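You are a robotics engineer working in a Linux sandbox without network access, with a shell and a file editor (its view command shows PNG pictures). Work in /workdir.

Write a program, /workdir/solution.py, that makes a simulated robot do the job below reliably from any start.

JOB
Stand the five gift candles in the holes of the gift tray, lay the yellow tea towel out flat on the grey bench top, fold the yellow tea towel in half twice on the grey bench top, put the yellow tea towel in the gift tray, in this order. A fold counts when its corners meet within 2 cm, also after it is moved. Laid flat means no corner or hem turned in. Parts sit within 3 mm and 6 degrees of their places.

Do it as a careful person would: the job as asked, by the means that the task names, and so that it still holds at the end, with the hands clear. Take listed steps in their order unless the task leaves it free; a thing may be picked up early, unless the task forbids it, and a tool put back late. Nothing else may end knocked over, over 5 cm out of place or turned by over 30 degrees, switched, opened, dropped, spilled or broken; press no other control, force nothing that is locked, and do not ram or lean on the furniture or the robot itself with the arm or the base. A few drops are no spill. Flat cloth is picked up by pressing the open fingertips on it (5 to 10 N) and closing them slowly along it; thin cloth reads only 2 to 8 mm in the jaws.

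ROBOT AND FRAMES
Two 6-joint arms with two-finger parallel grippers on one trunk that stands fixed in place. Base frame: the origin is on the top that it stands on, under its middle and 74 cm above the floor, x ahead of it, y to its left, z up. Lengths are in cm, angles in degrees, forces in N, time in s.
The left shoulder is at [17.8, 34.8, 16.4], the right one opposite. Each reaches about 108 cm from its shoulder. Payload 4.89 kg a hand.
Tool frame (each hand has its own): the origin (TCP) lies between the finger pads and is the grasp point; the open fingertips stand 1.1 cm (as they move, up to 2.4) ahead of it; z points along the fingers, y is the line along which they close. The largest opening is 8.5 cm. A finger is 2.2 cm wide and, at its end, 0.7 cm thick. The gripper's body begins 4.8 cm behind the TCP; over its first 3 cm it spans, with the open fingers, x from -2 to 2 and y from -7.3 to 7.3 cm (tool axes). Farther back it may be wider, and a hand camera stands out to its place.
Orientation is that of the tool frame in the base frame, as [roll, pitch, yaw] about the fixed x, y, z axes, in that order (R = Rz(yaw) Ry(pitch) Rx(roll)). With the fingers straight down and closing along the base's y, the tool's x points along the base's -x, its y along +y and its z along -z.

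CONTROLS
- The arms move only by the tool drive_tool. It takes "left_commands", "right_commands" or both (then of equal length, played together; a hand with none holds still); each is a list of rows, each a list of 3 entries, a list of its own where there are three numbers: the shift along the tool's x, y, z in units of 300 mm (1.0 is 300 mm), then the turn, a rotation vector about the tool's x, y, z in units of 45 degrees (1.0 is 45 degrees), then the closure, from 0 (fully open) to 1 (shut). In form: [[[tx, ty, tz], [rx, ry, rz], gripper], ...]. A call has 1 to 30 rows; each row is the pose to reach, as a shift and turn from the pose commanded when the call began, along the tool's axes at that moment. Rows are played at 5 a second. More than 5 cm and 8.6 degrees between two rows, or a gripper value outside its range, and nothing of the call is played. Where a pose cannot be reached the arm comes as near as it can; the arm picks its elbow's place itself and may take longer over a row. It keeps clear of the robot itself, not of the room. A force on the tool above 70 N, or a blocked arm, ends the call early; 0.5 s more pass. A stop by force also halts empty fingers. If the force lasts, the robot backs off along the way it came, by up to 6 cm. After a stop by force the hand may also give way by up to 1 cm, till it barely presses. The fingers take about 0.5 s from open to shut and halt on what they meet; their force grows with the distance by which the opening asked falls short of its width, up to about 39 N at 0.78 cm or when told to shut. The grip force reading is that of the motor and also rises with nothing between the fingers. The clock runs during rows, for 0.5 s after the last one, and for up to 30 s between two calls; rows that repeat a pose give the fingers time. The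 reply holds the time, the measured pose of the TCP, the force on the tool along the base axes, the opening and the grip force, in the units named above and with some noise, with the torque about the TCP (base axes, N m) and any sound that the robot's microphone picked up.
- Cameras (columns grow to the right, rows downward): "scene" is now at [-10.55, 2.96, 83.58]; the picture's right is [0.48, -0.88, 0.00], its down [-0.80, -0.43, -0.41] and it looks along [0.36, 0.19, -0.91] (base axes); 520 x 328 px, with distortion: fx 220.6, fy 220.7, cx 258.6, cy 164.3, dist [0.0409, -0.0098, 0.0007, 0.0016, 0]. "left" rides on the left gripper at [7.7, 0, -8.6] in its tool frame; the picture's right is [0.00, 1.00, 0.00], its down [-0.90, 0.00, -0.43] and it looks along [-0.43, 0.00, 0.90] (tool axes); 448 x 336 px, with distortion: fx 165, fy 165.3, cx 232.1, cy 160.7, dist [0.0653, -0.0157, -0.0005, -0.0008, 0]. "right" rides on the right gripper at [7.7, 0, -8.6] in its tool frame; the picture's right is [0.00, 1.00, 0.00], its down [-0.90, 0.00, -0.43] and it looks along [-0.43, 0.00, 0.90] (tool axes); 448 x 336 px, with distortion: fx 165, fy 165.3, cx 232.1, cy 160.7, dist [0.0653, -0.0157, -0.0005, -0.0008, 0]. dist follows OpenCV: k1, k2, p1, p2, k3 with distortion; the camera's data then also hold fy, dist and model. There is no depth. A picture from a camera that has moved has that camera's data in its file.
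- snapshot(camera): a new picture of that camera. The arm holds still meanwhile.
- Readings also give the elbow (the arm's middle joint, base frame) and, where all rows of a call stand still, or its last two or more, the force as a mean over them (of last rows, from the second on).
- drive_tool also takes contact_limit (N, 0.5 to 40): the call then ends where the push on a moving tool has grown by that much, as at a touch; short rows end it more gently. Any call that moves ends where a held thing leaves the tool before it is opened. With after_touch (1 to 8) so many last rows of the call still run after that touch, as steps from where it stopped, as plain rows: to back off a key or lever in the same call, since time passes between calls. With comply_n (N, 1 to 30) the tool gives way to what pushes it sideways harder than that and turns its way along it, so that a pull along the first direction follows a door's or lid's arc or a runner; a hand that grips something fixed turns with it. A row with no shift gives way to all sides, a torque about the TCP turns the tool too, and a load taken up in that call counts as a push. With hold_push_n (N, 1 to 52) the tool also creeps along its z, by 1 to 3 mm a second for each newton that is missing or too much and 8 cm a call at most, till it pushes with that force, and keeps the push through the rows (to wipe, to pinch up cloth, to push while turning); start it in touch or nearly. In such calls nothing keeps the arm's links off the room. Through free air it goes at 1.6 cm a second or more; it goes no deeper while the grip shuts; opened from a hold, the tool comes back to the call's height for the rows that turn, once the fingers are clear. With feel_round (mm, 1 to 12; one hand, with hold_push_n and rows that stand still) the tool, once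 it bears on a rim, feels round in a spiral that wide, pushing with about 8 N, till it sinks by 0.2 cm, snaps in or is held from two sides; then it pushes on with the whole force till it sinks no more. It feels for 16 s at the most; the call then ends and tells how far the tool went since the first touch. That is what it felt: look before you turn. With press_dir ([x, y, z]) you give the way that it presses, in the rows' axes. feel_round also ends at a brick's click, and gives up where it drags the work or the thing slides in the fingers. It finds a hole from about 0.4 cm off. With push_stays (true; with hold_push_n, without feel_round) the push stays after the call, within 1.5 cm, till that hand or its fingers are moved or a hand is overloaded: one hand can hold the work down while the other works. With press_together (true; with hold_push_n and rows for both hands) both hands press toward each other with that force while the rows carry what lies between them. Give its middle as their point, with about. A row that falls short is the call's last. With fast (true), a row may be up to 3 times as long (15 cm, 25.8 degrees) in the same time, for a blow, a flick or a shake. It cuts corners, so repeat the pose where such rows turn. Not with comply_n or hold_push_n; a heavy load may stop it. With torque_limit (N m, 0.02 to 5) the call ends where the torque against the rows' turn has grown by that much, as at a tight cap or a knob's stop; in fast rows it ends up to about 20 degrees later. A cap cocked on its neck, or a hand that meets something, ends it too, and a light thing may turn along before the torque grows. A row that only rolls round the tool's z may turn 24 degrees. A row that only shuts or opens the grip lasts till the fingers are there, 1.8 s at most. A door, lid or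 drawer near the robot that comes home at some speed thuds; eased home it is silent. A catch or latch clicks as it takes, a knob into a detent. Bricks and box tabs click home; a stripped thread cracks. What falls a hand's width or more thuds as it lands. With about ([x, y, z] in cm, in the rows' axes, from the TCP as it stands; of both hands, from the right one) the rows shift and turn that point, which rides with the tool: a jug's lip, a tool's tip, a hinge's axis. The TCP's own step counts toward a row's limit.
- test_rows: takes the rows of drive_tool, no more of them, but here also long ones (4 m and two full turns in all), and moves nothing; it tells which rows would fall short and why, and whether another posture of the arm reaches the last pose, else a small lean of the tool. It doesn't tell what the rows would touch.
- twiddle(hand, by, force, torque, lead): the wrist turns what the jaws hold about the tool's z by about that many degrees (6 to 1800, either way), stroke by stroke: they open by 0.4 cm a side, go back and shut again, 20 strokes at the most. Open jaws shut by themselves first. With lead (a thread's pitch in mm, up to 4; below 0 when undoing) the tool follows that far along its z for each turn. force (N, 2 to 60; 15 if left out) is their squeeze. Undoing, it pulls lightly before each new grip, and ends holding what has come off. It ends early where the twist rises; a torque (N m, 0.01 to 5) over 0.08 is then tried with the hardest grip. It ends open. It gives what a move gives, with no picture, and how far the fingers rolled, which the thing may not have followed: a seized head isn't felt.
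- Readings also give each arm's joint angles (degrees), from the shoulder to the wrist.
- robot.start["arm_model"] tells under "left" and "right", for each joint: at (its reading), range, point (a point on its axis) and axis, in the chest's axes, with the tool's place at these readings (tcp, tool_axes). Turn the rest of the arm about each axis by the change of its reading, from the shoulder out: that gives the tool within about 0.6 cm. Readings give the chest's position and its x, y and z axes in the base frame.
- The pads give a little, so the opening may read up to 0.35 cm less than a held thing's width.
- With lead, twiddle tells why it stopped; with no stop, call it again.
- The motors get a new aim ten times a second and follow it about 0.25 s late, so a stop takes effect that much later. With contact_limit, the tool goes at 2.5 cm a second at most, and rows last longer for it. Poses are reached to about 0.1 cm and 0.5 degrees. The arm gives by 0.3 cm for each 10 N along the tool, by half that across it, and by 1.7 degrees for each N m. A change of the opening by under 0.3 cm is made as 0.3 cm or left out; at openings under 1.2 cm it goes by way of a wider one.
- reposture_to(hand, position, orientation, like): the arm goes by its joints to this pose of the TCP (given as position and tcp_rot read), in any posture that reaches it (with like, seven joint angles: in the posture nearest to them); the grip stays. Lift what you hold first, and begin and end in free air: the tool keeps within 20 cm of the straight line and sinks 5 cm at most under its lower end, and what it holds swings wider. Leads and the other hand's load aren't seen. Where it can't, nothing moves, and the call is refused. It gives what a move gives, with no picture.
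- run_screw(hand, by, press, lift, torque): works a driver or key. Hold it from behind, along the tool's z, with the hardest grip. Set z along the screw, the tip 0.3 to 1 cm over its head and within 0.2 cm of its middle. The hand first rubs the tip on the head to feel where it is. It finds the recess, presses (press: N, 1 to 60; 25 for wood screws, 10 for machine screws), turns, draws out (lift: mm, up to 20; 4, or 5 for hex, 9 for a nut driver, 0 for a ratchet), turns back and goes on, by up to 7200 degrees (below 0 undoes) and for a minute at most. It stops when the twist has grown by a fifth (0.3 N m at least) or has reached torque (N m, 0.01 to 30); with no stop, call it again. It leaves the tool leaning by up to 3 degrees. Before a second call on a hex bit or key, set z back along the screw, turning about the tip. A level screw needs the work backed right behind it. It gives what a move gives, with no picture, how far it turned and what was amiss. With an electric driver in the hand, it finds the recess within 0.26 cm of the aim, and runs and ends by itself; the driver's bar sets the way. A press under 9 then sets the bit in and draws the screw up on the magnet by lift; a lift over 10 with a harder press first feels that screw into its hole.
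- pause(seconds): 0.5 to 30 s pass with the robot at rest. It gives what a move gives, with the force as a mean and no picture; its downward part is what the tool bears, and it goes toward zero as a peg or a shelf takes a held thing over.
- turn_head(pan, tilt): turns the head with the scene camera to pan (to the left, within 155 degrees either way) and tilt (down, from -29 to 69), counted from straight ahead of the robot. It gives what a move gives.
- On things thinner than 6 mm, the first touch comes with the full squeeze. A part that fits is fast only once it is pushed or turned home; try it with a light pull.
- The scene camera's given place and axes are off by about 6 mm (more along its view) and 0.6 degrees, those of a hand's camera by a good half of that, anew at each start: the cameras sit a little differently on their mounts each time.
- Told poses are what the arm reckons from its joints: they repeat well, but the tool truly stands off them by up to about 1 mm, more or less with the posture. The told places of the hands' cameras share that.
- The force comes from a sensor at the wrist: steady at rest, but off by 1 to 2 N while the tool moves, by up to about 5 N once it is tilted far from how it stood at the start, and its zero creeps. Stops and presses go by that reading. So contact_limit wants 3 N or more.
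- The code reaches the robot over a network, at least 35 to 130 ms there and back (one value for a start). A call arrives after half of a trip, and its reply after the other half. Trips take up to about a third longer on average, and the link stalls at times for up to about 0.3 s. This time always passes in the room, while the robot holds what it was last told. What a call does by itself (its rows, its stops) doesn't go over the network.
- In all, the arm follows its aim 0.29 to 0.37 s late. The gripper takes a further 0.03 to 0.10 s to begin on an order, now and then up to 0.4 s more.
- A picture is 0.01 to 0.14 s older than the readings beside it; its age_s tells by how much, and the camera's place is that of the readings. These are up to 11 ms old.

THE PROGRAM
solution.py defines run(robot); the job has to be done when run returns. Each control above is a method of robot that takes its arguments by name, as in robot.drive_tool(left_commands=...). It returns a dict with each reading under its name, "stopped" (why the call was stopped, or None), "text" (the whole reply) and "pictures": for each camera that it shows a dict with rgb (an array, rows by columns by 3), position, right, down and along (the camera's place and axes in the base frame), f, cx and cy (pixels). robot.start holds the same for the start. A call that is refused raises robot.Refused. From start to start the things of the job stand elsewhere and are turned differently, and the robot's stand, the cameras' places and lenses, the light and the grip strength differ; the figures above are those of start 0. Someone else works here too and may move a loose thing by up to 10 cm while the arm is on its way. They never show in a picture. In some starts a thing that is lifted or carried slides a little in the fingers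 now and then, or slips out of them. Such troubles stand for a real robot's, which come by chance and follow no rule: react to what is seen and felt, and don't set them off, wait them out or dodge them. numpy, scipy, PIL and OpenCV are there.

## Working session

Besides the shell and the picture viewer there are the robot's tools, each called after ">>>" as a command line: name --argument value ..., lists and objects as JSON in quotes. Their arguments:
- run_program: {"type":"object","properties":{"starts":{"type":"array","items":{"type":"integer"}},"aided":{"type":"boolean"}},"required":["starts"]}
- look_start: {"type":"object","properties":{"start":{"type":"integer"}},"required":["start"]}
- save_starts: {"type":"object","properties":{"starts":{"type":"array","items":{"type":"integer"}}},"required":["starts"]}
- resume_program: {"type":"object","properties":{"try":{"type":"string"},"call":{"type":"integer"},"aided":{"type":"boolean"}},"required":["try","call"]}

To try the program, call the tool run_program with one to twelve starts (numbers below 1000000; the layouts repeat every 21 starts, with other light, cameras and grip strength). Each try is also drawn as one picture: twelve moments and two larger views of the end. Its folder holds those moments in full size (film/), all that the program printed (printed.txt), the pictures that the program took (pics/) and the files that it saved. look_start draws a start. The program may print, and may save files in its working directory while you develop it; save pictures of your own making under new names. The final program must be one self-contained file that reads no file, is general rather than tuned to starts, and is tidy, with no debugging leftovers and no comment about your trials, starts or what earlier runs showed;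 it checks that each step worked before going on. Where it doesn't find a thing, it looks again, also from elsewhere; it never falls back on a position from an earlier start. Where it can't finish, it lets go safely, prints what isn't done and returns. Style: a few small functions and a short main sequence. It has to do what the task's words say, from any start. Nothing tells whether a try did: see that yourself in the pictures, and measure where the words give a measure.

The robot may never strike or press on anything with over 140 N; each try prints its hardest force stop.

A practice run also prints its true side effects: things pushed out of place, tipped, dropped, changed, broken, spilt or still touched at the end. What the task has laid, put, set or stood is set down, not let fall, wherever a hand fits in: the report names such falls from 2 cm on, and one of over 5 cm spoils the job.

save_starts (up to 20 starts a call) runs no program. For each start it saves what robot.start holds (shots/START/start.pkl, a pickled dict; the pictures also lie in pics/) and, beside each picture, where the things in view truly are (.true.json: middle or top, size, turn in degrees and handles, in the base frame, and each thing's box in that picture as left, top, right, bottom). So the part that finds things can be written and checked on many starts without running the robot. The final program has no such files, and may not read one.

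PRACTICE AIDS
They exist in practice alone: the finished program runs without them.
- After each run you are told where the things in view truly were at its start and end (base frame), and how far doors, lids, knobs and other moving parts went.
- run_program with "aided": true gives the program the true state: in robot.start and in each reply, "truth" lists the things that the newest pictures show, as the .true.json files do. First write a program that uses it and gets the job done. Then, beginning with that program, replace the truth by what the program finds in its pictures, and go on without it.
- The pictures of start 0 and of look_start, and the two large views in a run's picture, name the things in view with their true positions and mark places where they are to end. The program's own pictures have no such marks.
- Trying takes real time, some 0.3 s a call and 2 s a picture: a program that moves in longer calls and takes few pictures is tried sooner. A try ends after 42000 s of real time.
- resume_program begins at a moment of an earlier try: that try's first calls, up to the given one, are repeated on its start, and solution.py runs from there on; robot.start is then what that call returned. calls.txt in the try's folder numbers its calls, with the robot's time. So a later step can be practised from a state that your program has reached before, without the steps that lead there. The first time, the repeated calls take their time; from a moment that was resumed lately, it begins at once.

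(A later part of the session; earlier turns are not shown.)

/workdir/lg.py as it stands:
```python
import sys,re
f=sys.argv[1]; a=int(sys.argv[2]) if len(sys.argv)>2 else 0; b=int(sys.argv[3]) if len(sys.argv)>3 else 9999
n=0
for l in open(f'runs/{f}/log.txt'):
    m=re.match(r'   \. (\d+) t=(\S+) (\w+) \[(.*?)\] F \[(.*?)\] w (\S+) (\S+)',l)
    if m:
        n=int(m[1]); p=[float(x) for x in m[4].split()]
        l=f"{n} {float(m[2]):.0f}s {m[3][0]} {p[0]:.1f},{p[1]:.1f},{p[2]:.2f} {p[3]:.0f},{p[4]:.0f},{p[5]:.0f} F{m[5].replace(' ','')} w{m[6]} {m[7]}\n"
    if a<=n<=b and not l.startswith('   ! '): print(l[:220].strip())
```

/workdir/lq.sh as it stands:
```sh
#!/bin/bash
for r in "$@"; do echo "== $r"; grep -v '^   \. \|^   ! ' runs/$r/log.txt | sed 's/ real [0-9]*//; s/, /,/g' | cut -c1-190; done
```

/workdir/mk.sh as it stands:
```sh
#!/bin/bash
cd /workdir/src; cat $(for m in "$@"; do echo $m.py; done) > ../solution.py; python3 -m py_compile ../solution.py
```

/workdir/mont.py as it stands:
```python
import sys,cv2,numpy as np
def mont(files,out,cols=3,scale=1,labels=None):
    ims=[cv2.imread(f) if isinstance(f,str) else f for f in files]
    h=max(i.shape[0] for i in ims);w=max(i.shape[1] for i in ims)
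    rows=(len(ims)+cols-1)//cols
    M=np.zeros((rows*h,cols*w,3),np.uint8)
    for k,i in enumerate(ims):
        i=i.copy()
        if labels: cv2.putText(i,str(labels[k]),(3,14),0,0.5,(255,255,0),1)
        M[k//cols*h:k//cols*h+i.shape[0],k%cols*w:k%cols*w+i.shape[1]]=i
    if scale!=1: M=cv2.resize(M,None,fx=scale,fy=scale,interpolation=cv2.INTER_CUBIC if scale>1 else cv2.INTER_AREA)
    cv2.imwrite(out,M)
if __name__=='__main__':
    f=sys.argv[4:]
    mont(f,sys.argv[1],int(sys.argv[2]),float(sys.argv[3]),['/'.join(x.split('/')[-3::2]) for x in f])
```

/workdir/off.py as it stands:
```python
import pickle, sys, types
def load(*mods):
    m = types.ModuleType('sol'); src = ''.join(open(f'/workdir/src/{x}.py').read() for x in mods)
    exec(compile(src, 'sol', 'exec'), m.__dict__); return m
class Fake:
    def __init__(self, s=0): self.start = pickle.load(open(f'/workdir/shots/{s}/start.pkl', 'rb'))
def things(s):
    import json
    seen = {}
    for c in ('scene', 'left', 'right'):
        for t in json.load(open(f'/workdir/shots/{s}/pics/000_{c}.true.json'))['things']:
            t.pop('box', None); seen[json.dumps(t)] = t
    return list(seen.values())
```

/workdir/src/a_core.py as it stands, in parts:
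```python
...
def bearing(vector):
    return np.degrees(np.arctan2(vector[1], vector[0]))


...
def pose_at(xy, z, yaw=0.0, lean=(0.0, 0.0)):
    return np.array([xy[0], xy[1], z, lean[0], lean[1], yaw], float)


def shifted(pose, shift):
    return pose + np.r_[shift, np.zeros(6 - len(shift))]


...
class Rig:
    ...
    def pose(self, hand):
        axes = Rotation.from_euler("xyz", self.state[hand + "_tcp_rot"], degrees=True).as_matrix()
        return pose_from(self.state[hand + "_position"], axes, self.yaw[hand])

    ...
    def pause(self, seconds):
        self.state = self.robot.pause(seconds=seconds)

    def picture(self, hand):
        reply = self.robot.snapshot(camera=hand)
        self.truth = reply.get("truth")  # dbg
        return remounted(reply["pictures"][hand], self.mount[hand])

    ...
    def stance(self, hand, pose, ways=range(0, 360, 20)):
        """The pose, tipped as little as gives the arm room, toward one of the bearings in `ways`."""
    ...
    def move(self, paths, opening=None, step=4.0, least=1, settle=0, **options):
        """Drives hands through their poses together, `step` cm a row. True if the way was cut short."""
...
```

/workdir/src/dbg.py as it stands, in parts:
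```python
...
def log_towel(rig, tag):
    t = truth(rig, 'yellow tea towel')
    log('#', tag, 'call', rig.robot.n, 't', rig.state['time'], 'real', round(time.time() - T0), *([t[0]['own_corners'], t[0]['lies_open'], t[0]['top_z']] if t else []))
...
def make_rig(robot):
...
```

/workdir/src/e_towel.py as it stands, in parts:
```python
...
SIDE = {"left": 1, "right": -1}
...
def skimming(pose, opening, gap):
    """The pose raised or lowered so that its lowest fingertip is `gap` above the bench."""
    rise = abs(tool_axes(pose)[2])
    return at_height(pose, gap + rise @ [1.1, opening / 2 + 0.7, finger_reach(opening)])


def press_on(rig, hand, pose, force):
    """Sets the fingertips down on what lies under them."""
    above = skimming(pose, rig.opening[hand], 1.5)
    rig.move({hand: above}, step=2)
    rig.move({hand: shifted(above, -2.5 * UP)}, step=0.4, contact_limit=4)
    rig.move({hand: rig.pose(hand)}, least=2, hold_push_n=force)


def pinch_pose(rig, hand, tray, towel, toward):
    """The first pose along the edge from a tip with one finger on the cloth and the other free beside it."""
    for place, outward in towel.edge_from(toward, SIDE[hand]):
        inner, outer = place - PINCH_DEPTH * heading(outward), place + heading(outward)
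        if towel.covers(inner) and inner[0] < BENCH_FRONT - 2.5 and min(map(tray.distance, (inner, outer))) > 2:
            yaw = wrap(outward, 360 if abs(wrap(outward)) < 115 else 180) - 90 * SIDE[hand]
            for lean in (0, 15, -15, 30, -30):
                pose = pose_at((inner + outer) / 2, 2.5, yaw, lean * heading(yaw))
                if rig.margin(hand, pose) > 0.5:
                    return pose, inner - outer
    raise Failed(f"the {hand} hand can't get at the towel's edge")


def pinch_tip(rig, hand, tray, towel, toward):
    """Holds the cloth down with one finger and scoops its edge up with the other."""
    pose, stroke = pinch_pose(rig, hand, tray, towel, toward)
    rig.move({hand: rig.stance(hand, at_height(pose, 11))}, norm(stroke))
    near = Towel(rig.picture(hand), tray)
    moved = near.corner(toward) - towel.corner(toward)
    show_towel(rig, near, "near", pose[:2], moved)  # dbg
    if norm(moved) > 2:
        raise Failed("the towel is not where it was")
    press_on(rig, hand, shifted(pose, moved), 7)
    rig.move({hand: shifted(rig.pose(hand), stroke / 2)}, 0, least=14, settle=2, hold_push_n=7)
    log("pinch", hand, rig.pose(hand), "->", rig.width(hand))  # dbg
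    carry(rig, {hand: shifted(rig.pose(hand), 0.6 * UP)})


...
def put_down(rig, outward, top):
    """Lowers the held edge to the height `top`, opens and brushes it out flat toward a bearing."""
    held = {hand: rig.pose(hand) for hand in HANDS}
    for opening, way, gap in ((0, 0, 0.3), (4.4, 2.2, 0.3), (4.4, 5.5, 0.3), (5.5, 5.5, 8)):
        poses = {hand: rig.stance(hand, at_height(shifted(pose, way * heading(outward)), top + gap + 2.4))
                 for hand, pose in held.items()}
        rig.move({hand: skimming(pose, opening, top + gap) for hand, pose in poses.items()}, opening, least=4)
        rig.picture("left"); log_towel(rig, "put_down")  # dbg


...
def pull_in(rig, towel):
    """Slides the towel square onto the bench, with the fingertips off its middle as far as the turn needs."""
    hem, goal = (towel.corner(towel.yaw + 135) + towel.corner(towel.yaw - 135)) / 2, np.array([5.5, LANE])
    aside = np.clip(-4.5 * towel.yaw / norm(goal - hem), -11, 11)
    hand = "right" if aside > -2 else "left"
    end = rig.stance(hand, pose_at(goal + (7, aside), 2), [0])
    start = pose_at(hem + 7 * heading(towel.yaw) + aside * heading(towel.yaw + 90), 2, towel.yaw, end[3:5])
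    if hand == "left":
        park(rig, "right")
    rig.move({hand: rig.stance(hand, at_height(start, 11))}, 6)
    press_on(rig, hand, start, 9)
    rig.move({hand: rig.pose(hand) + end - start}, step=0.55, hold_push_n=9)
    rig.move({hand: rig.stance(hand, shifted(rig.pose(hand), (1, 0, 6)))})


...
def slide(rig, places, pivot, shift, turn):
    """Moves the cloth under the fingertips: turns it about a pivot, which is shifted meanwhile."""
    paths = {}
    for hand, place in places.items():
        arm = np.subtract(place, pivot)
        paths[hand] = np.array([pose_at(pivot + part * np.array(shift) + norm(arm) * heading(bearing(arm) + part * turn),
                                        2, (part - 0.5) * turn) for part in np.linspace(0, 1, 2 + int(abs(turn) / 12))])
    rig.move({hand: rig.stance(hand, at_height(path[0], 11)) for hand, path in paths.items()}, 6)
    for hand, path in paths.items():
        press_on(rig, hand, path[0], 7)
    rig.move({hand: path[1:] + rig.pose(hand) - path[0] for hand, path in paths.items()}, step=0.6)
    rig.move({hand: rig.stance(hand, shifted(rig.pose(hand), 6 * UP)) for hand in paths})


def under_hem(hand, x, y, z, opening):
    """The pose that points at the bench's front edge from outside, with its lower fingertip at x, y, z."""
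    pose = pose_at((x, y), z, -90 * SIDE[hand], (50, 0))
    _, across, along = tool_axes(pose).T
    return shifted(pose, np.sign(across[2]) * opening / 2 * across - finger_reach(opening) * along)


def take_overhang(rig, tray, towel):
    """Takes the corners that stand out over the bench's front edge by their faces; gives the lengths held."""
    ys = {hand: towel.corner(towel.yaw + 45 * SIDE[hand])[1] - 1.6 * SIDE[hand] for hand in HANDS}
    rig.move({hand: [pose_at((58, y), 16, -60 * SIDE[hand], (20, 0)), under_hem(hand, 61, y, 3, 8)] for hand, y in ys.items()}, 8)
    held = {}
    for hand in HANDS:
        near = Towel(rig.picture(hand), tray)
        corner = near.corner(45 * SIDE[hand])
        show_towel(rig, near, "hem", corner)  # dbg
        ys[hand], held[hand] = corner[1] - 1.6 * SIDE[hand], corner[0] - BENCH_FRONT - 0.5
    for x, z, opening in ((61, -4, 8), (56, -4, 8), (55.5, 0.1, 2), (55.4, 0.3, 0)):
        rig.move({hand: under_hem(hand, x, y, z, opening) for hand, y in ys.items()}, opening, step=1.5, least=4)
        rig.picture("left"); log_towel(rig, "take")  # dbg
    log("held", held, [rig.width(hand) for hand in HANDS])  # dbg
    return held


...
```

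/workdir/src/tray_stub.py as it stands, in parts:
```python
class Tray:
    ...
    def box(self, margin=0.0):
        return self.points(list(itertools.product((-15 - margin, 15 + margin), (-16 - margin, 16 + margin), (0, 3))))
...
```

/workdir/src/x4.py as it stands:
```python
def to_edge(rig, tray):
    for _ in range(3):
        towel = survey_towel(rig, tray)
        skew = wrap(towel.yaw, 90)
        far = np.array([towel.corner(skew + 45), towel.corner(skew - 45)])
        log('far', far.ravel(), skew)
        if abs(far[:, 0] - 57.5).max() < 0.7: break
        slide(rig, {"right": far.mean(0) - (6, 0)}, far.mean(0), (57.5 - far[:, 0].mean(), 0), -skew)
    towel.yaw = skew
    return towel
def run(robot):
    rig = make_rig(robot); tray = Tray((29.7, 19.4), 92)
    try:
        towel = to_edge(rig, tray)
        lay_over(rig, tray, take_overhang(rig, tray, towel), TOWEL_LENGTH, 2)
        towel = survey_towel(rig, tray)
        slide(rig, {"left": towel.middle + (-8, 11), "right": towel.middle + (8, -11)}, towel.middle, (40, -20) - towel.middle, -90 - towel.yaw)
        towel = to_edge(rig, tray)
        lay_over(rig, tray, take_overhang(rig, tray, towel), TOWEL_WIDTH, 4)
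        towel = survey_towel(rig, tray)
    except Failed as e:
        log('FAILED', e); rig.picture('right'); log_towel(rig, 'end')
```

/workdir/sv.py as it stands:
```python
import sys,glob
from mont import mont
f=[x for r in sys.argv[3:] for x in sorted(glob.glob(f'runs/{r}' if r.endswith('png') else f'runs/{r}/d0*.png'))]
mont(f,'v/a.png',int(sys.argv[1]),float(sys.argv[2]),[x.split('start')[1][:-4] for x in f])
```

View /workdir/v/a.png

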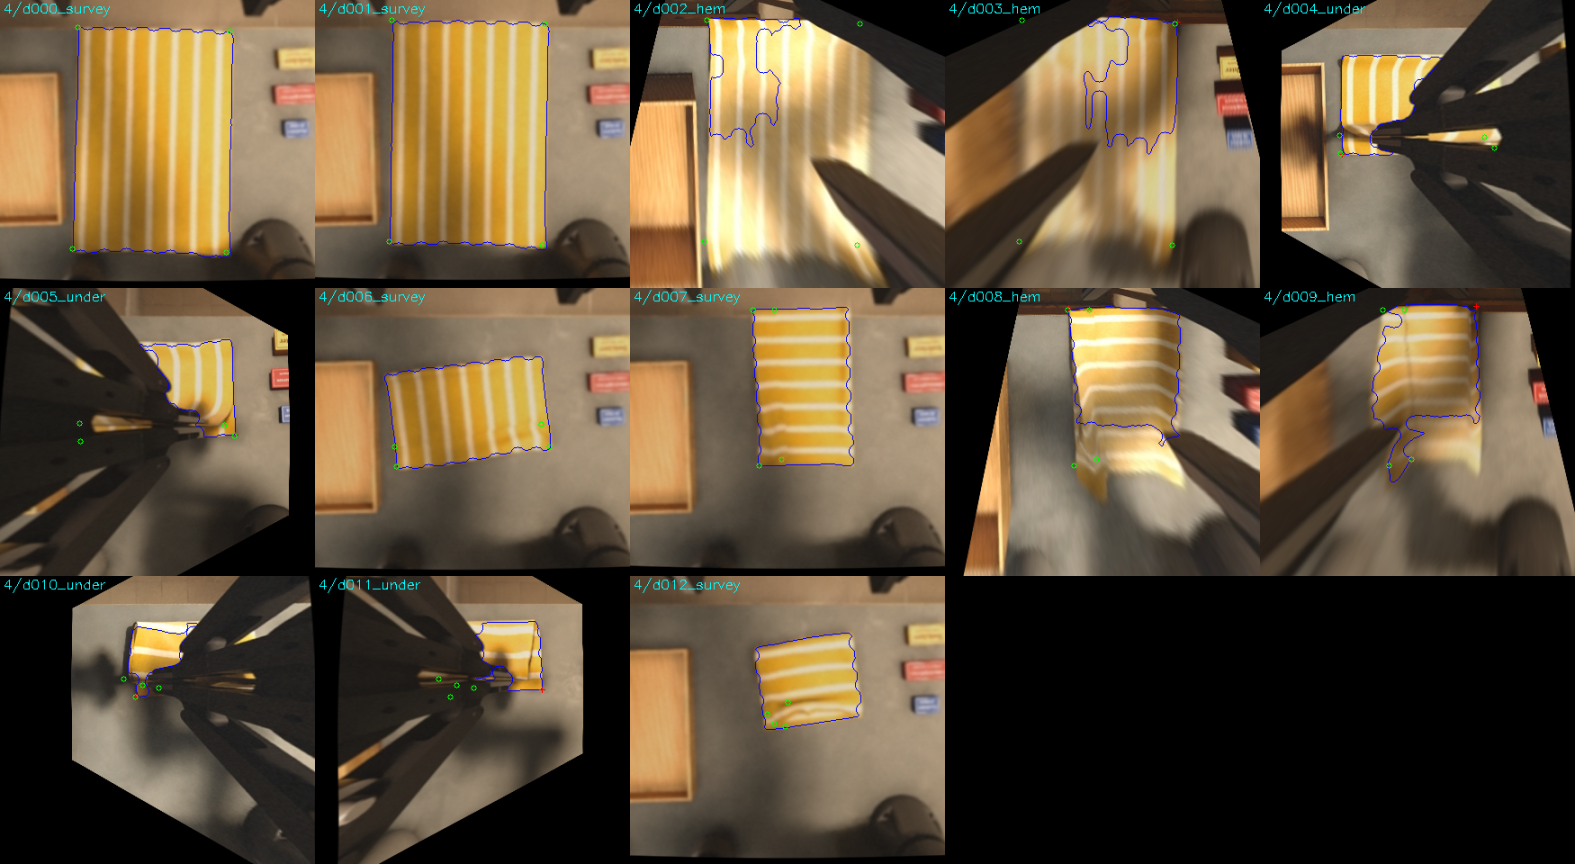

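```bash
cd /workdir && python3 lg.py 017_start4 16 27 | grep -v '^#'; python3 lg.py 017_start4 61 67 | grep -v '^#'; python3 lg.py 017_start4 43 53 | grep -v '^#'; python3 -c "
import off
for s in (0,4,9): print([t for t in off.things(s) if 'bench' in t['name']])"; ls runs/017_start4/pics | grep png | head -12
```

```text
16 190s l 59.5,-0.8,-0.08 50,0,-90 F-4.9,3.4,-2.3 w7.97 0.1
16 190s r 59.5,-32.0,-0.15 50,-0,90 F0.1,0.9,0.3 w7.92 0.1
18 192s l 54.4,-0.8,-0.13 50,0,-90 F-4.7,3.3,-2.4 w7.97 0.0
18 192s r 54.4,-32.0,-0.06 50,0,90 F0.0,1.2,0.0 w7.92 0.1
20 194s l 55.7,-0.8,-0.26 52,-1,-90 F8.0,1.4,-3.1 w4.25 28.6
20 194s r 56.1,-32.0,1.63 51,0,90 F2.4,0.4,3.8 w5.52 0.1
!! stopped in row 4 (right hand): the force on the tool passed its limit at 88 N (the readings are from after the stop); the commanded pose is now the measured one
22 196s l 56.2,-0.8,-0.05 51,-0,-90 F-9.0,4.9,-60.1 w3.96 27.3
22 196s r 57.1,-32.0,0.77 51,-0,90 F11.8,0.6,15.1 w2.04 28.6
held {'left': np.float64(2.700000000000003), 'right': np.float64(1.7000000000000028)} [3.96, 2.04]
24 198s l 58.0,-0.9,2.58 46,1,-90 F-4.5,2.8,-1.2 w0.19 29.1
24 198s r 58.4,-32.0,1.57 48,0,90 F17.5,1.2,-4.0 w0.19 29.1
!! stopped in row 3 (left hand): the held thing left the tool; the commanded pose is now the measured one
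26 204s l 49.3,-0.8,23.86 0,-0,-90 F0.0,0.2,-0.5 w0.19 28.8
26 204s r 48.9,-32.0,23.88 1,0,90 F0.4,-0.2,0.0 w0.19 28.8
27 208s l 32.0,-0.7,11.99 0,-0,-90 F0.0,-0.1,0.1 w0.19 29.1
27 208s r 31.5,-32.1,12.07 1,0,90 F0.5,0.0,0.2 w0.19 28.9
area 319 [27.8 -0.2]
area 285 [ 29.4 -34.2]
61 266s l 54.4,-11.0,-0.06 50,-0,-90 F-4.7,3.6,-2.2 w7.99 0.1
61 266s r 54.4,-28.4,-0.12 50,-0,90 F0.1,0.7,0.2 w7.92 0.0
63 267s l 55.8,-10.9,-0.17 52,-0,-90 F8.8,-1.3,-8.1 w4.27 29.0
63 267s r 56.1,-28.4,1.51 51,0,90 F1.5,0.9,4.0 w5.52 0.4
!! stopped in row 4 (right hand): the force on the tool passed its limit at 82 N (the readings are from after the stop); the commanded pose is now the measured one
65 270s l 56.2,-11.0,0.01 51,-0,-90 F-10.5,3.5,-45.1 w4.08 28.7
65 270s r 57.1,-28.4,0.76 51,-0,90 F10.5,0.8,12.1 w2.16 24.6
held {'left': np.float64(2.0999999999999943), 'right': np.float64(2.5)} [4.08, 2.16]
67 271s l 58.6,-11.1,2.88 40,-0,-90 F-3.7,3.0,-0.6 w0.31 28.8
67 271s r 58.3,-28.4,1.68 42,0,90 F2.3,0.9,1.4 w0.24 28.5
!! stopped in row 3 (left hand): the held thing left the tool; the commanded pose is now the measured one
43 228s l 26.6,-5.1,11.12 0,0,48 F-0.4,0.3,-0.3 w5.83 0.0
43 228s r 42.7,-27.0,10.99 -0,0,48 F0.2,-0.4,0.0 w6.0 0.1
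44 230s l 26.7,-4.8,3.35 0,0,48 F-0.5,0.1,-0.1 w5.83 0.1
45 231s l 26.7,-5.0,2.32 0,-0,49 F-0.2,0.4,1.7 w5.88 0.7
46 233s l 26.7,-5.0,2.24 0,-0,49 F-0.2,0.7,6.4 w5.88 2.0
47 234s r 42.6,-26.9,3.35 -0,0,48 F-0.3,-0.6,0.6 w6.0 0.1
48 236s r 42.6,-26.9,2.15 -0,0,48 F-0.6,-0.5,2.0 w6.05 0.6
49 237s r 42.6,-26.9,2.11 -0,0,48 F-1.1,-0.4,5.3 w6.05 0.7
50 244s l 42.4,-5.5,2.30 0,-1,-7 F-1.0,0.8,2.0 w5.88 0.2
50 244s r 33.2,-31.1,2.09 -0,0,-7 F2.2,-1.2,5.8 w6.07 1.6
51 249s l 52.0,-13.4,2.33 -0,-1,-48 F-1.3,1.4,2.8 w5.88 0.3
51 249s r 28.2,-26.8,2.12 -0,0,-48 F1.4,-1.6,5.1 w6.05 1.2
52 251s l 52.0,-13.3,8.33 -0,-0,-48 F-0.4,0.3,-0.7 w5.83 0.0
52 251s r 28.1,-26.7,7.99 0,0,-48 F0.0,-0.7,-0.3 w6.0 0.0
53 254s l 46.0,24.0,21.95 0,0,-0 F-0.1,0.1,-0.1 w5.83 0.1
[{'name': 'grey bench top', 'top': [15.7, -10.4, 0.0], 'size': [187.3, 78.6], 'yaw': -90.0}]
[{'name': 'grey bench top', 'top': [15.7, -10.4, 0.0], 'size': [187.3, 78.6], 'yaw': -90.0}]
[{'name': 'grey bench top', 'top': [15.7, -10.4, 0.0], 'size': [187.3, 78.6], 'yaw': -90.0}]
104_right.png
108_right.png
118_right.png
121_left.png
122_right.png
124_left.png
126_left.png
128_left.png
130_left.png
132_left.png
136_left.png
137_left.png
```

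```bash
cd /workdir && python3 - <<'EOF'
s=open('src/e_towel.py').read()
a=s.index('def press_on('); b=s.index('def pinch_pose')
s=s[:a]+'''def press_on(rig, poses, force):
    """Sets the fingertips down on what lies under them."""
    rig.move({hand: skimming(pose, rig.opening[hand], 0.9) for hand, pose in poses.items()}, step=2)
    rig.move({hand: rig.pose(hand) for hand in poses}, least=7, hold_push_n=force)


'''+s[b:]
s=s.replace("press_on(rig, hand, shifted(pose, moved), 7)","press_on(rig, {hand: shifted(pose, moved)}, 7)").replace("press_on(rig, hand, start, 9)","press_on(rig, {hand: start}, 9)")
s=s.replace('''    for hand, path in paths.items():
        press_on(rig, hand, path[0], 7)
    rig.move({hand: path[1:] + rig.pose(hand) - path[0] for hand, path in paths.items()}, step=0.6)''','''    press_on(rig, {hand: path[0] for hand, path in paths.items()}, 7)
    rig.move({hand: path[1:] + rig.pose(hand) - path[0] for hand, path in paths.items()}, step=0.7, hold_push_n=7)''')
s=s.replace('''    for x, z, opening in ((61, -4, 8), (56, -4, 8), (55.5, 0.1, 2), (55.4, 0.3, 0)):
        rig.move({hand: under_hem(hand, x, y, z, opening) for hand, y in ys.items()}, opening, step=1.5, least=4)
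        rig.picture("left"); log_towel(rig, "take")  # dbg
''','''    scoop = ((60.5, -3.5), (56, -3.5), (55.8, -1.5), (55.7, 0.3))
    rig.move({hand: [under_hem(hand, x, y, z, 7) for x, z in scoop] for hand, y in ys.items()}, step=1.2)
    rig.picture("left"); log_towel(rig, "take")  # dbg
    rig.move({hand: under_hem(hand, 55.5, y, 0.3, 0) for hand, y in ys.items()}, 0, least=12, settle=1)
    rig.picture("left"); log_towel(rig, "take")  # dbg
''').replace("under_hem(hand, 61, y, 3, 8)] for hand, y in ys.items()}, 8)","under_hem(hand, 60.5, y, 2, 7)] for hand, y in ys.items()}, 7)")
s=s.replace("((0, 0, 0.3), (4.4, 2.2, 0.3), (4.4, 5.5, 0.3), (5.5, 5.5, 8))","((0, 0, 0.5), (4.4, 2.2, 0.5), (4.4, 4.5, 1.3), (5.5, 4.5, 8))")
open('src/e_towel.py','w').write(s)
s=open('src/x4.py').read()
s=s.replace('''slide(rig, {"right": far.mean(0) - (6, 0)}, far.mean(0), (57.5 - far[:, 0].mean(), 0), -skew)''','''slide(rig, {"left": far[0] - (7, 2.5), "right": far[1] - (7, -2.5)}, far[0], (57.5, 0.5) - far[0], 90 - bearing(far[0] - far[1]))''').replace("< 0.7: break","< 0.5 and far[0, 1] > -3: break").replace("(40, -20)","(36, -19)")
open('src/x4.py','w').write(s)
EOF
./mk.sh a_core dbg b_vision tray_stub e_towel x4
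```

```text
(no output)
```

>>> resume_program --try "015_start4" --call 77 --aided true

```text
start 4: the program ran to its end; ended at 334 s after 92 calls; force stops 0; side effects: none; picture: runs/018_start4/film.png
truly, at the start (base frame, cm): gift tray middle [29.8, 16.3, 1.5], turned 108.0 degrees; gift candle middle [51.3, 45.2, 3.5], turned 55.0 degrees; gift candle middle [42.9, 42.2, 3.5], turned -175.0 degrees; gift candle middle [36.4, 41.1, 3.5], turned -144.0 degrees; gift candle middle [29.9, 46.4, 3.5], turned 134.0 degrees; gift candle middle [22.0, 44.2, 3.5], turned 89.0 degrees; yellow tea towel middle [30.9, -11.1, 2.0], its own corners [[19.2, -15.7, 0.1], [25.7, -9.3, 0.1], [27.1, -4.6, 0.1], [49.3, -16.7, 0.1]], 25% lying open; grey bench top top [15.7, -10.4, 0.0], turned -90.0 degrees; gift tray top [30.7, 13.6, 0.5], turned 108.0 degrees; tealight pack middle [49.2, -46.8, 1.0], turned 93.0 degrees; birthday candle pack middle [41.4, -46.8, 0.9], turned 93.0 degrees; matchbox middle [33.8, -46.8, 0.8], turned 93.0 degrees; candle board middle [35.6, 43.9, 0.5], turned 89.0 degrees
truly, at the end (base frame, cm): gift tray middle [29.7, 19.4, 1.5], turned 92.0 degrees; gift candle middle [51.3, 45.2, 3.5], turned 55.0 degrees; gift candle middle [42.9, 42.2, 3.5], turned -175.0 degrees; gift candle middle [36.4, 41.1, 3.5], turned -144.0 degrees; gift candle middle [29.9, 46.4, 3.5], turned 134.0 degrees; gift candle middle [22.0, 44.2, 3.5], turned 89.0 degrees; yellow tea towel middle [42.3, -11.1, 0.5], its own corners [[34.8, -1.0, 0.1], [33.3, -1.4, 1.2], [33.2, -4.6, 0.6], [33.7, -5.0, 0.4]], 24% lying open; grey bench top top [15.7, -10.4, 0.0], turned -90.0 degrees; gift tray top [29.7, 16.6, 0.5], turned 92.0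 degrees; candle board middle [35.6, 43.9, 0.5], turned 89.0 degrees
truly, parts that move: green mailer right inner wall turns from 90 (shut) to 0 (open) degrees: 0 at the start, 0 to 0 on the way, 0 at the end; green mailer right wall top turns from 90 (shut) to 0 (open) degrees: 0 at the start, 0 to 0 on the way, 0 at the end; green mailer right front ear turns from 90 (shut) to 0 (open) degrees: -0 at the start, -0 to -0 on the way, -0 at the end; green mailer right outer wall turns from 90 (shut) to 0 (open) degrees: -0 at the start, -0 to -0 on the way, -0 at the end; green mailer right back ear turns from 90 (shut) to 0 (open) degrees: 0 at the start, 0 to 0 on the way, 0 at the end; green mailer right lid wing turns from 90 (shut) to 0 (open) degrees: 0 at the start, 0 to 0 on the way, 0 at the end; green mailer back wall turns from 90 (shut) to 0 (open) degrees: -0 at the start, -0 to -0 on the way, -0 at the end
```

```bash
cd /workdir && ./lq.sh 018_start4 && python3 sv.py 5 0.9 018_start4; python3 lg.py 018_start4 4 8
```

```text
== 018_start4
# survey call 3 t 169.7 [[5.9,-32.2,0.9],[6.7,2.1,1.0],[56.1,0.9,0.3],[55.1,-33.0,0.1]] 1.0 1.1
  area 1724
far [ 56.02   0.59  55.17 -33.86] -1.3355965079481962
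# survey call 11 t 187.0 [[8.0,-33.3,0.9],[8.1,0.9,1.0],[57.4,1.0,0.1],[56.9,-32.9,-0.7]] 1.0 1.2
  area 1720
far [ 57.2   0.8  57.2 -34. ] -0.041018267452798796
# hem call 13 t 191.6 [[8.0,-33.3,0.9],[8.1,0.9,1.0],[57.4,1.0,0.1],[56.9,-32.9,-0.7]] 1.0 1.2
  area 221 [57.8  0.6]
# hem call 14 t 191.6 [[8.0,-33.3,0.9],[8.1,0.9,1.0],[57.4,1.0,0.1],[56.9,-32.9,-0.7]] 1.0 1.2
  area 320 [ 58.  -33.6]
# take call 16 t 195.5 [[8.0,-33.3,0.9],[8.1,0.9,1.0],[57.1,1.0,1.4],[56.7,-33.0,1.3]] 1.0 1.8
# take call 18 t 199.0 [[8.0,-33.3,0.9],[8.1,0.9,1.0],[56.7,1.0,1.7],[56.7,-33.0,1.7]] 1.0 1.7
held {'left': np.float64(2.299999999999997),'right': np.float64(2.5)} [0.17,0.19]
# arc (6,) [ 52.    -16.485] call 20 t 202.3 [[28.1,-35.2,0.8],[26.9,-1.1,1.0],[73.8,1.1,4.0],[73.8,-33.1,4.4]] 0.96 4.4
# arc (30,60,90,115,140,155) [ 52.    -16.485] call 23 t 212.2 [[28.2,-35.2,0.8],[26.9,-1.1,1.0],[32.2,1.1,10.9],[32.2,-33.1,11.3]] 0.49 11.3
# under call 24 t 212.2 [[28.2,-35.2,0.8],[26.9,-1.1,1.0],[32.2,1.1,10.9],[32.2,-33.1,11.3]] 0.49 11.3
  area 352 [26.4 -1.4]
# under call 25 t 212.2 [[28.2,-35.2,0.8],[26.9,-1.1,1.0],[32.2,1.1,10.9],[32.2,-33.1,11.3]] 0.49 11.3
  area 339 [ 28.4 -35.4]
# put_down call 28 t 217.0 [[28.4,-35.8,0.1],[26.3,-1.4,0.1],[28.8,-1.0,2.5],[31.0,-34.8,2.9]] 0.48 2.9
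   !! right hand out of reach,approached as far as the arm can: row 4 (row 4: the arm would meet the robot's body; short by 0.7 cm and 0.0 degrees)
# put_down call 30 t 218.7 [[28.4,-35.8,0.1],[26.3,-1.5,0.1],[27.6,-2.9,3.9],[31.4,-34.0,3.1]] 0.48 3.9
# put_down call 32 t 220.4 [[28.3,-35.8,0.6],[26.3,-1.6,0.7],[24.4,-2.5,3.2],[28.1,-33.3,4.4]] 0.49 4.4
# put_down call 34 t 222.8 [[26.9,-36.2,0.5],[26.1,-2.0,0.1],[29.6,-2.2,1.1],[29.1,-33.1,11.2]] 0.47 11.2
# survey call 37 t 229.4 [[26.9,-36.2,0.5],[26.1,-2.0,0.1],[29.4,-2.3,1.1],[33.8,-35.0,0.4]] 0.47 1.9
  area 798
# survey call 46 t 254.3 [[18.9,-7.9,0.5],[53.1,-8.3,0.1],[52.6,-11.5,1.0],[19.7,-14.5,0.4]] 0.47 1.9
  area 790
far [ 53.19  -8.59  53.02 -31.2 ] 0.3137310707156189
# survey call 54 t 272.1 [[22.3,-4.0,0.5],[56.7,0.7,0.1],[56.5,-2.6,1.1],[24.4,-10.2,0.4]] 0.46 1.9
  area 771
far [ 56.82   0.58  58.45 -22.24] 8.443827567857355
# survey call 62 t 286.6 [[22.5,-3.8,0.5],[56.8,0.8,0.1],[56.7,-2.4,1.1],[24.5,-10.0,0.4]] 0.47 1.9
  area 771
far [ 56.94   0.94  58.42 -22.08] 8.372820292218393
# hem call 69 t 300.5 [[22.6,-3.6,0.5],[57.0,0.7,0.0],[56.8,-2.6,1.1],[24.6,-9.9,0.4]] 0.46 1.9
  area 363 [57.8  0.2]
# hem call 70 t 300.5 [[22.6,-3.6,0.5],[57.0,0.7,0.0],[56.8,-2.6,1.1],[24.6,-9.9,0.4]] 0.46 1.9
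  area 331 [ 58.8 -22.6]
# take call 72 t 304.3 [[22.6,-3.6,0.5],[56.8,0.6,1.2],[56.5,-2.6,1.8],[24.6,-9.9,0.4]] 0.46 2.1
# take call 74 t 307.8 [[22.9,-3.3,0.3],[56.7,0.6,1.3],[56.7,-2.6,1.4],[24.8,-9.6,0.4]] 0.46 2.5
held {'left': np.float64(2.299999999999997),'right': np.float64(3.299999999999997)} [0.41,0.24]
# arc (6,) [ 52.    -11.205] call 76 t 310.1 [[35.0,-0.9,0.4],[65.6,0.6,2.8],[65.5,-2.6,2.6],[34.3,-4.6,1.2]] 0.44 4.6
# arc (30,60,90,115,140,155) [ 52.    -11.205] call 78 t 316.1 [[35.0,-0.9,0.2],[39.5,0.7,7.4],[39.4,-2.5,7.1],[34.3,-4.6,1.2]] 0.23 9.2
# under call 79 t 316.1 [[35.0,-0.9,0.2],[39.5,0.8,7.4],[39.4,-2.5,7.1],[34.3,-4.6,1.2]] 0.23 9.2
  area 147 [33.2 -2. ]
# under call 80 t 316.1 [[35.0,-0.9,0.2],[39.5,0.8,7.4],[39.4,-2.5,7.1],[34.3,-4.6,1.2]] 0.23 9.2
  area 150 [ 35. -24.]
# put_down call 83 t 320.6 [[34.9,-1.0,0.1],[35.5,-1.6,2.6],[35.4,-4.8,2.4],[33.9,-4.7,0.7]] 0.23 4.3
# put_down call 85 t 322.4 [[34.7,-1.0,0.1],[33.2,-1.4,1.3],[33.1,-4.6,0.4],[33.7,-5.0,0.4]] 0.24 2.1
# put_down call 87 t 324.1 [[34.8,-1.0,0.1],[33.3,-1.4,1.2],[33.2,-4.6,0.6],[33.7,-5.0,0.4]] 0.24 2.1
# put_down call 89 t 326.5 [[34.8,-1.0,0.1],[33.3,-1.4,1.2],[33.2,-4.6,0.6],[33.7,-5.0,0.4]] 0.24 2.1
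# survey call 92 t 333.4 [[34.8,-1.0,0.1],[33.3,-1.4,1.2],[33.2,-4.6,0.6],[33.7,-5.0,0.4]] 0.24 2.1
  area 371
4 173s l 49.1,-1.9,10.96 -0,-0,-0 F-0.4,0.3,-0.5 w6.07 0.0
4 173s r 48.1,-31.5,11.00 -0,-0,-1 F0.3,-0.1,0.4 w6.0 0.1
5 174s l 49.0,-1.9,2.82 -0,-0,-1 F-0.2,0.1,0.2 w6.07 0.0
5 174s r 48.2,-31.3,2.77 0,-0,-1 F0.2,-0.7,0.1 w6.0 0.1
6 177s l 49.1,-1.9,2.10 0,0,-1 F-2.4,-0.9,9.0 w5.88 2.2
6 177s r 48.2,-31.3,1.98 -0,-0,-1 F-1.1,-0.4,6.0 w6.07 1.2
7 180s l 50.5,-2.2,2.05 -0,0,0 F-2.4,-0.1,6.8 w5.83 1.8
7 180s r 50.5,-31.5,1.93 0,-0,1 F-2.4,0.4,7.6 w6.12 2.5
8 182s l 50.6,-2.1,7.77 -0,0,0 F-0.3,0.3,-0.6 w6.05 0.1
8 182s r 50.4,-31.5,7.68 0,0,1 F0.1,-0.1,-0.3 w6.0 0.0
```

View /workdir/v/a.png

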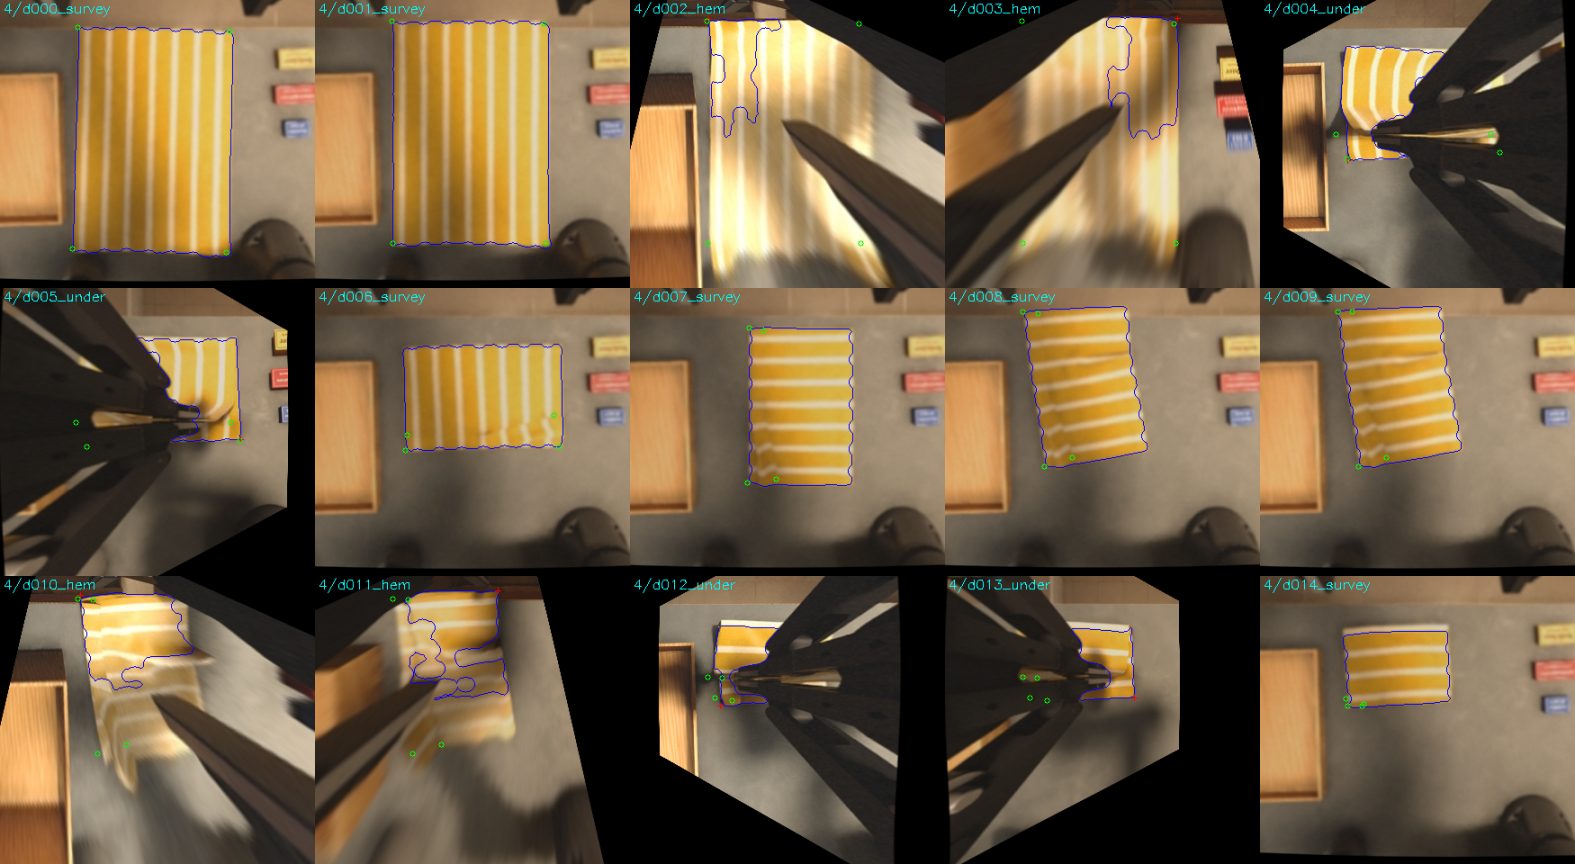

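```bash
cd /workdir && ls runs/018_start4/pics | grep png | tr '\n' ' '; cat > zp.py <<'EOF'
import sys
from PIL import Image
run=sys.argv[1]; box=tuple(map(int,sys.argv[2].split(','))); sc=float(sys.argv[3]); cols=int(sys.argv[4]); fs=sys.argv[5:]
import glob
al=sorted(glob.glob(f'runs/{run}/pics/*.png'))
w,h=int((box[2]-box[0])*sc),int((box[3]-box[1])*sc)
W=Image.new('RGB',(cols*w,-(-len(fs)//cols)*h))
for i,f in enumerate(fs):
    W.paste(Image.open(al[int(f)]).crop(box).resize((w,h),Image.LANCZOS),((i%cols)*w,(i//cols)*h))
W.save('v/a.png')
EOF
python3 zp.py 018_start4 140,110,320,260 2.2 4 5 6 7 9 10 11 12 13; python3 lg.py 018_start4 26 34 | grep -v '^#'
```

```text
105_right.png 108_right.png 118_right.png 120_left.png 121_right.png 123_left.png 126_left.png 128_left.png 132_left.png 133_left.png 134_right.png 137_left.png 139_left.png 141_left.png 143_left.png 147_right.png 157_right.png 167_right.png 176_right.png 183_left.png 184_right.png 187_left.png 189_left.png 191_left.png 193_left.png 194_left.png 195_right.png 199_left.png 201_left.png 203_left.png 205_left.png 208_right.png 26 215s l 28.8,-3.0,4.03 -0,-0,-90 F-0.1,0.1,-0.1 w0.17 28.8
26 215s r 30.9,-33.7,4.00 0,0,90 F0.1,0.1,0.5 w0.19 28.7
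27 217s l 28.8,-3.0,3.18 0,-0,-90 F0.2,-0.3,0.2 w0.17 28.4
27 217s r 31.0,-33.8,3.35 0,0,90 F0.2,-0.5,2.4 w0.19 29.0
29 219s l 26.5,-3.1,2.97 -0,0,-90 F-0.2,0.2,-0.4 w4.44 0.4
29 219s r 29.3,-33.7,2.95 0,0,90 F0.6,-0.2,0.0 w4.39 0.1
!! right hand out of reach, approached as far as the arm can: row 4 (row 4: the arm would meet the robot's body; short by 0.7 cm and 0.0 degrees)
31 220s l 24.3,-3.0,3.78 0,-0,-90 F0.1,0.4,-0.4 w4.44 0.0
31 220s r 26.4,-33.7,4.32 9,3,90 F0.4,0.0,0.0 w4.39 0.8
33 223s l 24.3,-3.0,10.31 0,0,-90 F-0.5,0.4,-0.7 w5.57 0.0
33 223s r 26.4,-33.7,11.40 19,7,90 F-0.1,0.7,0.3 w5.52 0.0
```

View /workdir/v/a.png

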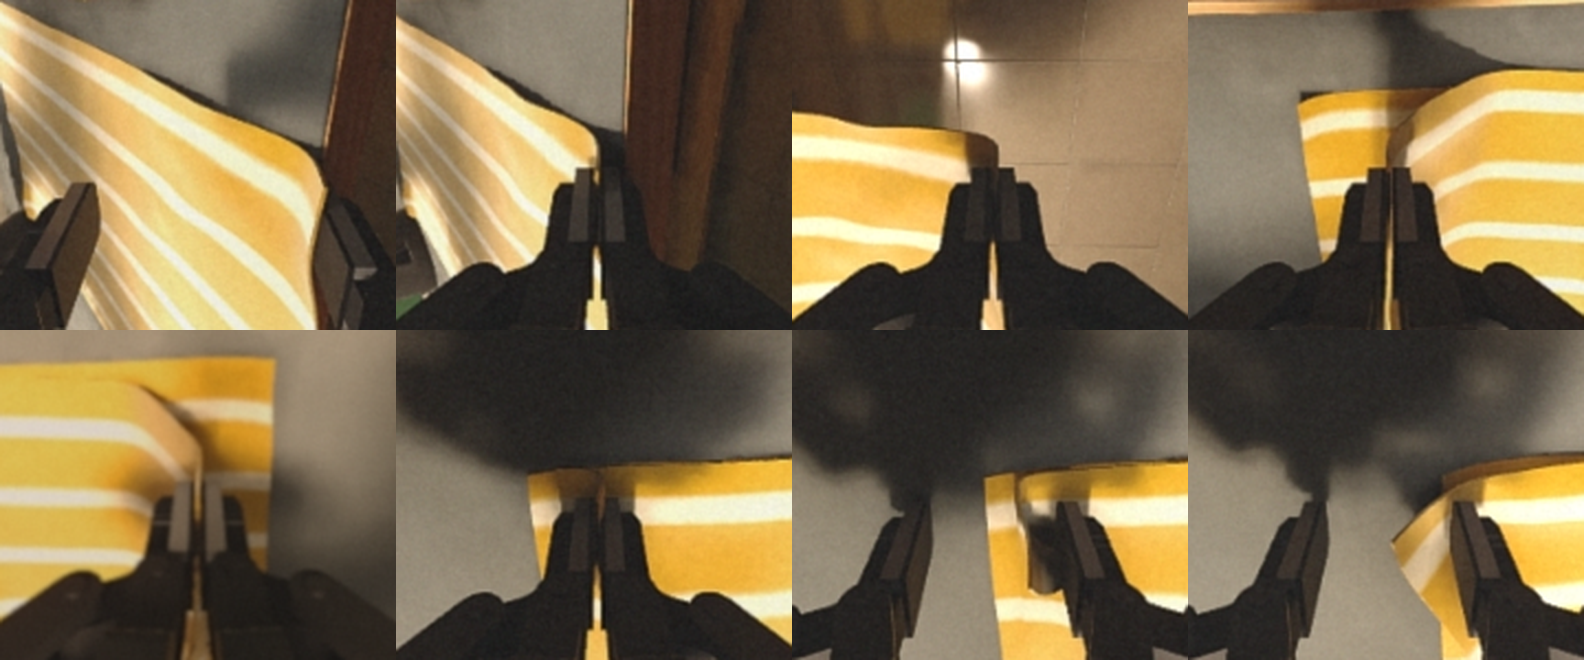

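```bash
cd /workdir && cat > src/x5.py <<'EOF'
def snap(rig, tag):
    rig.picture('left'); rig.picture('right'); log_towel(rig, tag)
def run(robot):
    rig = make_rig(robot)
    goals = {'left': (28.8, -3.0), 'right': (30.5, -33.7)}
    at = lambda z, dx=0: {h: rig.stance(h, pose_at(np.add(xy, (dx, 0)), z, -90 * SIDE[h])) for h, xy in goals.items()}
    rig.move(at(5.2), step=1); snap(rig, 'low')
    rig.move(at(5.2), 1.5, least=3); snap(rig, 'open1.5')
    rig.move(at(5.2), 5, least=3); snap(rig, 'open5')
    rig.move(at(5.2), 8.5, least=3); snap(rig, 'open8.5')
    rig.pause(2); snap(rig, 'wait')
    rig.move(at(10)); snap(rig, 'up')
EOF
./mk.sh a_core dbg b_vision tray_stub e_towel x5
```

```text
(no output)
```

>>> resume_program --try "018_start4" --call 102 --aided true

```text
start 4: the program ran to its end; ended at 225 s after 18 calls; force stops 0; side effects: none; picture: runs/019_start4/film.png
truly, at the start (base frame, cm): gift tray middle [29.8, 16.3, 1.5], turned 108.0 degrees; gift candle middle [51.3, 45.2, 3.5], turned 55.0 degrees; gift candle middle [42.9, 42.2, 3.5], turned -175.0 degrees; gift candle middle [36.4, 41.1, 3.5], turned -144.0 degrees; gift candle middle [29.9, 46.4, 3.5], turned 134.0 degrees; gift candle middle [22.0, 44.2, 3.5], turned 89.0 degrees; yellow tea towel middle [30.9, -11.1, 2.0], its own corners [[19.2, -15.7, 0.1], [25.7, -9.3, 0.1], [27.1, -4.6, 0.1], [49.3, -16.7, 0.1]], 25% lying open; grey bench top top [15.7, -10.4, 0.0], turned -90.0 degrees; gift tray top [30.7, 13.6, 0.5], turned 108.0 degrees; tealight pack middle [49.2, -46.8, 1.0], turned 93.0 degrees; birthday candle pack middle [41.4, -46.8, 0.9], turned 93.0 degrees; matchbox middle [33.8, -46.8, 0.8], turned 93.0 degrees; candle board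 middle [35.6, 43.9, 0.5], turned 89.0 degrees
truly, at the end (base frame, cm): gift tray middle [29.7, 19.4, 1.5], turned 92.0 degrees; gift candle middle [42.9, 42.2, 3.5], turned -175.0 degrees; gift candle middle [36.4, 41.1, 3.5], turned -144.0 degrees; gift candle middle [29.9, 46.4, 3.5], turned 134.0 degrees; gift candle middle [22.0, 44.2, 3.5], turned 89.0 degrees; yellow tea towel middle [38.4, -17.5, 0.2], its own corners [[28.1, -35.2, 0.3], [26.7, -1.0, 0.6], [31.4, -0.6, 1.1], [32.1, -34.8, 0.7]], 48% lying open; grey bench top top [15.7, -10.4, 0.0], turned -90.0 degrees; gift tray top [29.7, 16.6, 0.5], turned 92.0 degrees; matchbox middle [33.8, -46.8, 0.8], turned 93.0 degrees; birthday candle pack middle [41.4, -46.8, 0.9], turned 93.0 degrees; tealight pack middle [49.2, -46.8, 1.0], turned 93.0 degrees; green mailer right inner wall middle [39.5, -58.6, 0.2], turned to 0.0 degrees (shut 90.0, open 0.0); green mailer right back ear middle [30.5, -66.7, 0.2], turned to 0.0 degrees (shut 90.0, open 0.0); green mailer right outer wall middle [39.5, -65.7, 0.2], turned to -0.0 degrees (shut 90.0, open 0.0); green mailer right lid wing middle [21.3, -67.7, 0.2], turned to 0.0 degrees (shut 90.0, open 0.0)
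truly, parts that move: green mailer right inner wall turns from 90 (shut) to 0 (open) degrees: 0 at the start, 0 to 0 on the way, 0 at the end; green mailer right wall top turns from 90 (shut) to 0 (open) degrees: 0 at the start, 0 to 0 on the way, 0 at the end; green mailer right front ear turns from 90 (shut) to 0 (open) degrees: -0 at the start, -0 to -0 on the way, -0 at the end; green mailer right outer wall turns from 90 (shut) to 0 (open) degrees: -0 at the start, -0 to -0 on the way, -0 at the end; green mailer right back ear turns from 90 (shut) to 0 (open) degrees: 0 at the start, 0 to 0 on the way, 0 at the end; green mailer right lid wing turns from 90 (shut) to 0 (open) degrees: 0 at the start, 0 to 0 on the way, 0 at the end; green mailer back wall turns from 90 (shut) to 0 (open) degrees: -0 at the start, -0 to -0 on the way, -0 at the end
```

```bash
cd /workdir && python3 lg.py 019_start4; python3 zp.py 019_start4 110,100,350,260 1.6 4 0 1 2 3 4 5 6 7 8 9 10 11
```

```text
1 215s l 28.8,-3.0,5.18 -0,-0,-90 F0.1,0.6,0.2 w0.17 28.5
1 215s r 30.5,-33.6,5.22 0,-0,90 F0.5,0.1,0.4 w0.19 29.0
# low call 3 t 215.0 real 86 [[28.2, -35.2, 0.8], [26.9, -1.1, 0.9], [28.8, -1.0, 4.5], [30.5, -34.7, 4.8]] 0.48 4.8
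4 217s l 28.8,-3.0,5.17 -0,-0,-90 F0.0,0.1,0.3 w1.49 0.0
4 217s r 30.6,-33.8,5.22 0,-0,90 F0.2,-0.2,0.1 w1.44 0.0
# open1.5 call 6 t 216.8 real 91 [[28.0, -35.2, 0.1], [26.8, -1.1, 0.8], [28.8, -1.6, 4.5], [31.0, -34.1, 3.1]] 0.48 4.5
7 218s l 28.8,-3.0,5.24 0,0,-90 F-0.3,-0.1,0.0 w5.09 0.0
7 218s r 30.6,-33.7,5.14 0,-0,90 F0.1,-0.2,0.0 w4.97 0.1
# open5 call 9 t 218.4 real 95 [[28.1, -35.2, 0.3], [26.7, -1.0, 0.6], [31.4, -0.6, 1.1], [32.1, -34.8, 0.7]] 0.48 1.8
10 220s l 28.8,-3.0,5.21 -0,0,-90 F-0.4,-0.1,0.1 w8.52 0.0
10 220s r 30.4,-33.7,5.24 -0,0,90 F0.3,-0.4,0.1 w8.52 0.1
# open8.5 call 12 t 220.1 real 96 [[28.1, -35.2, 0.3], [26.7, -1.0, 0.6], [31.4, -0.6, 1.1], [32.1, -34.8, 0.7]] 0.48 1.8
# wait call 15 t 222.9 real 98 [[28.1, -35.2, 0.3], [26.7, -1.0, 0.6], [31.4, -0.6, 1.1], [32.1, -34.8, 0.7]] 0.48 1.8
16 224s l 28.8,-3.0,9.99 0,-0,-90 F-0.4,0.3,-0.6 w8.52 0.0
16 224s r 30.4,-33.6,9.99 9,3,90 F-0.3,0.0,0.2 w8.52 0.0
# up call 18 t 224.4 real 100 [[28.1, -35.2, 0.3], [26.7, -1.0, 0.6], [31.4, -0.6, 1.1], [32.1, -34.8, 0.7]] 0.48 1.8
```

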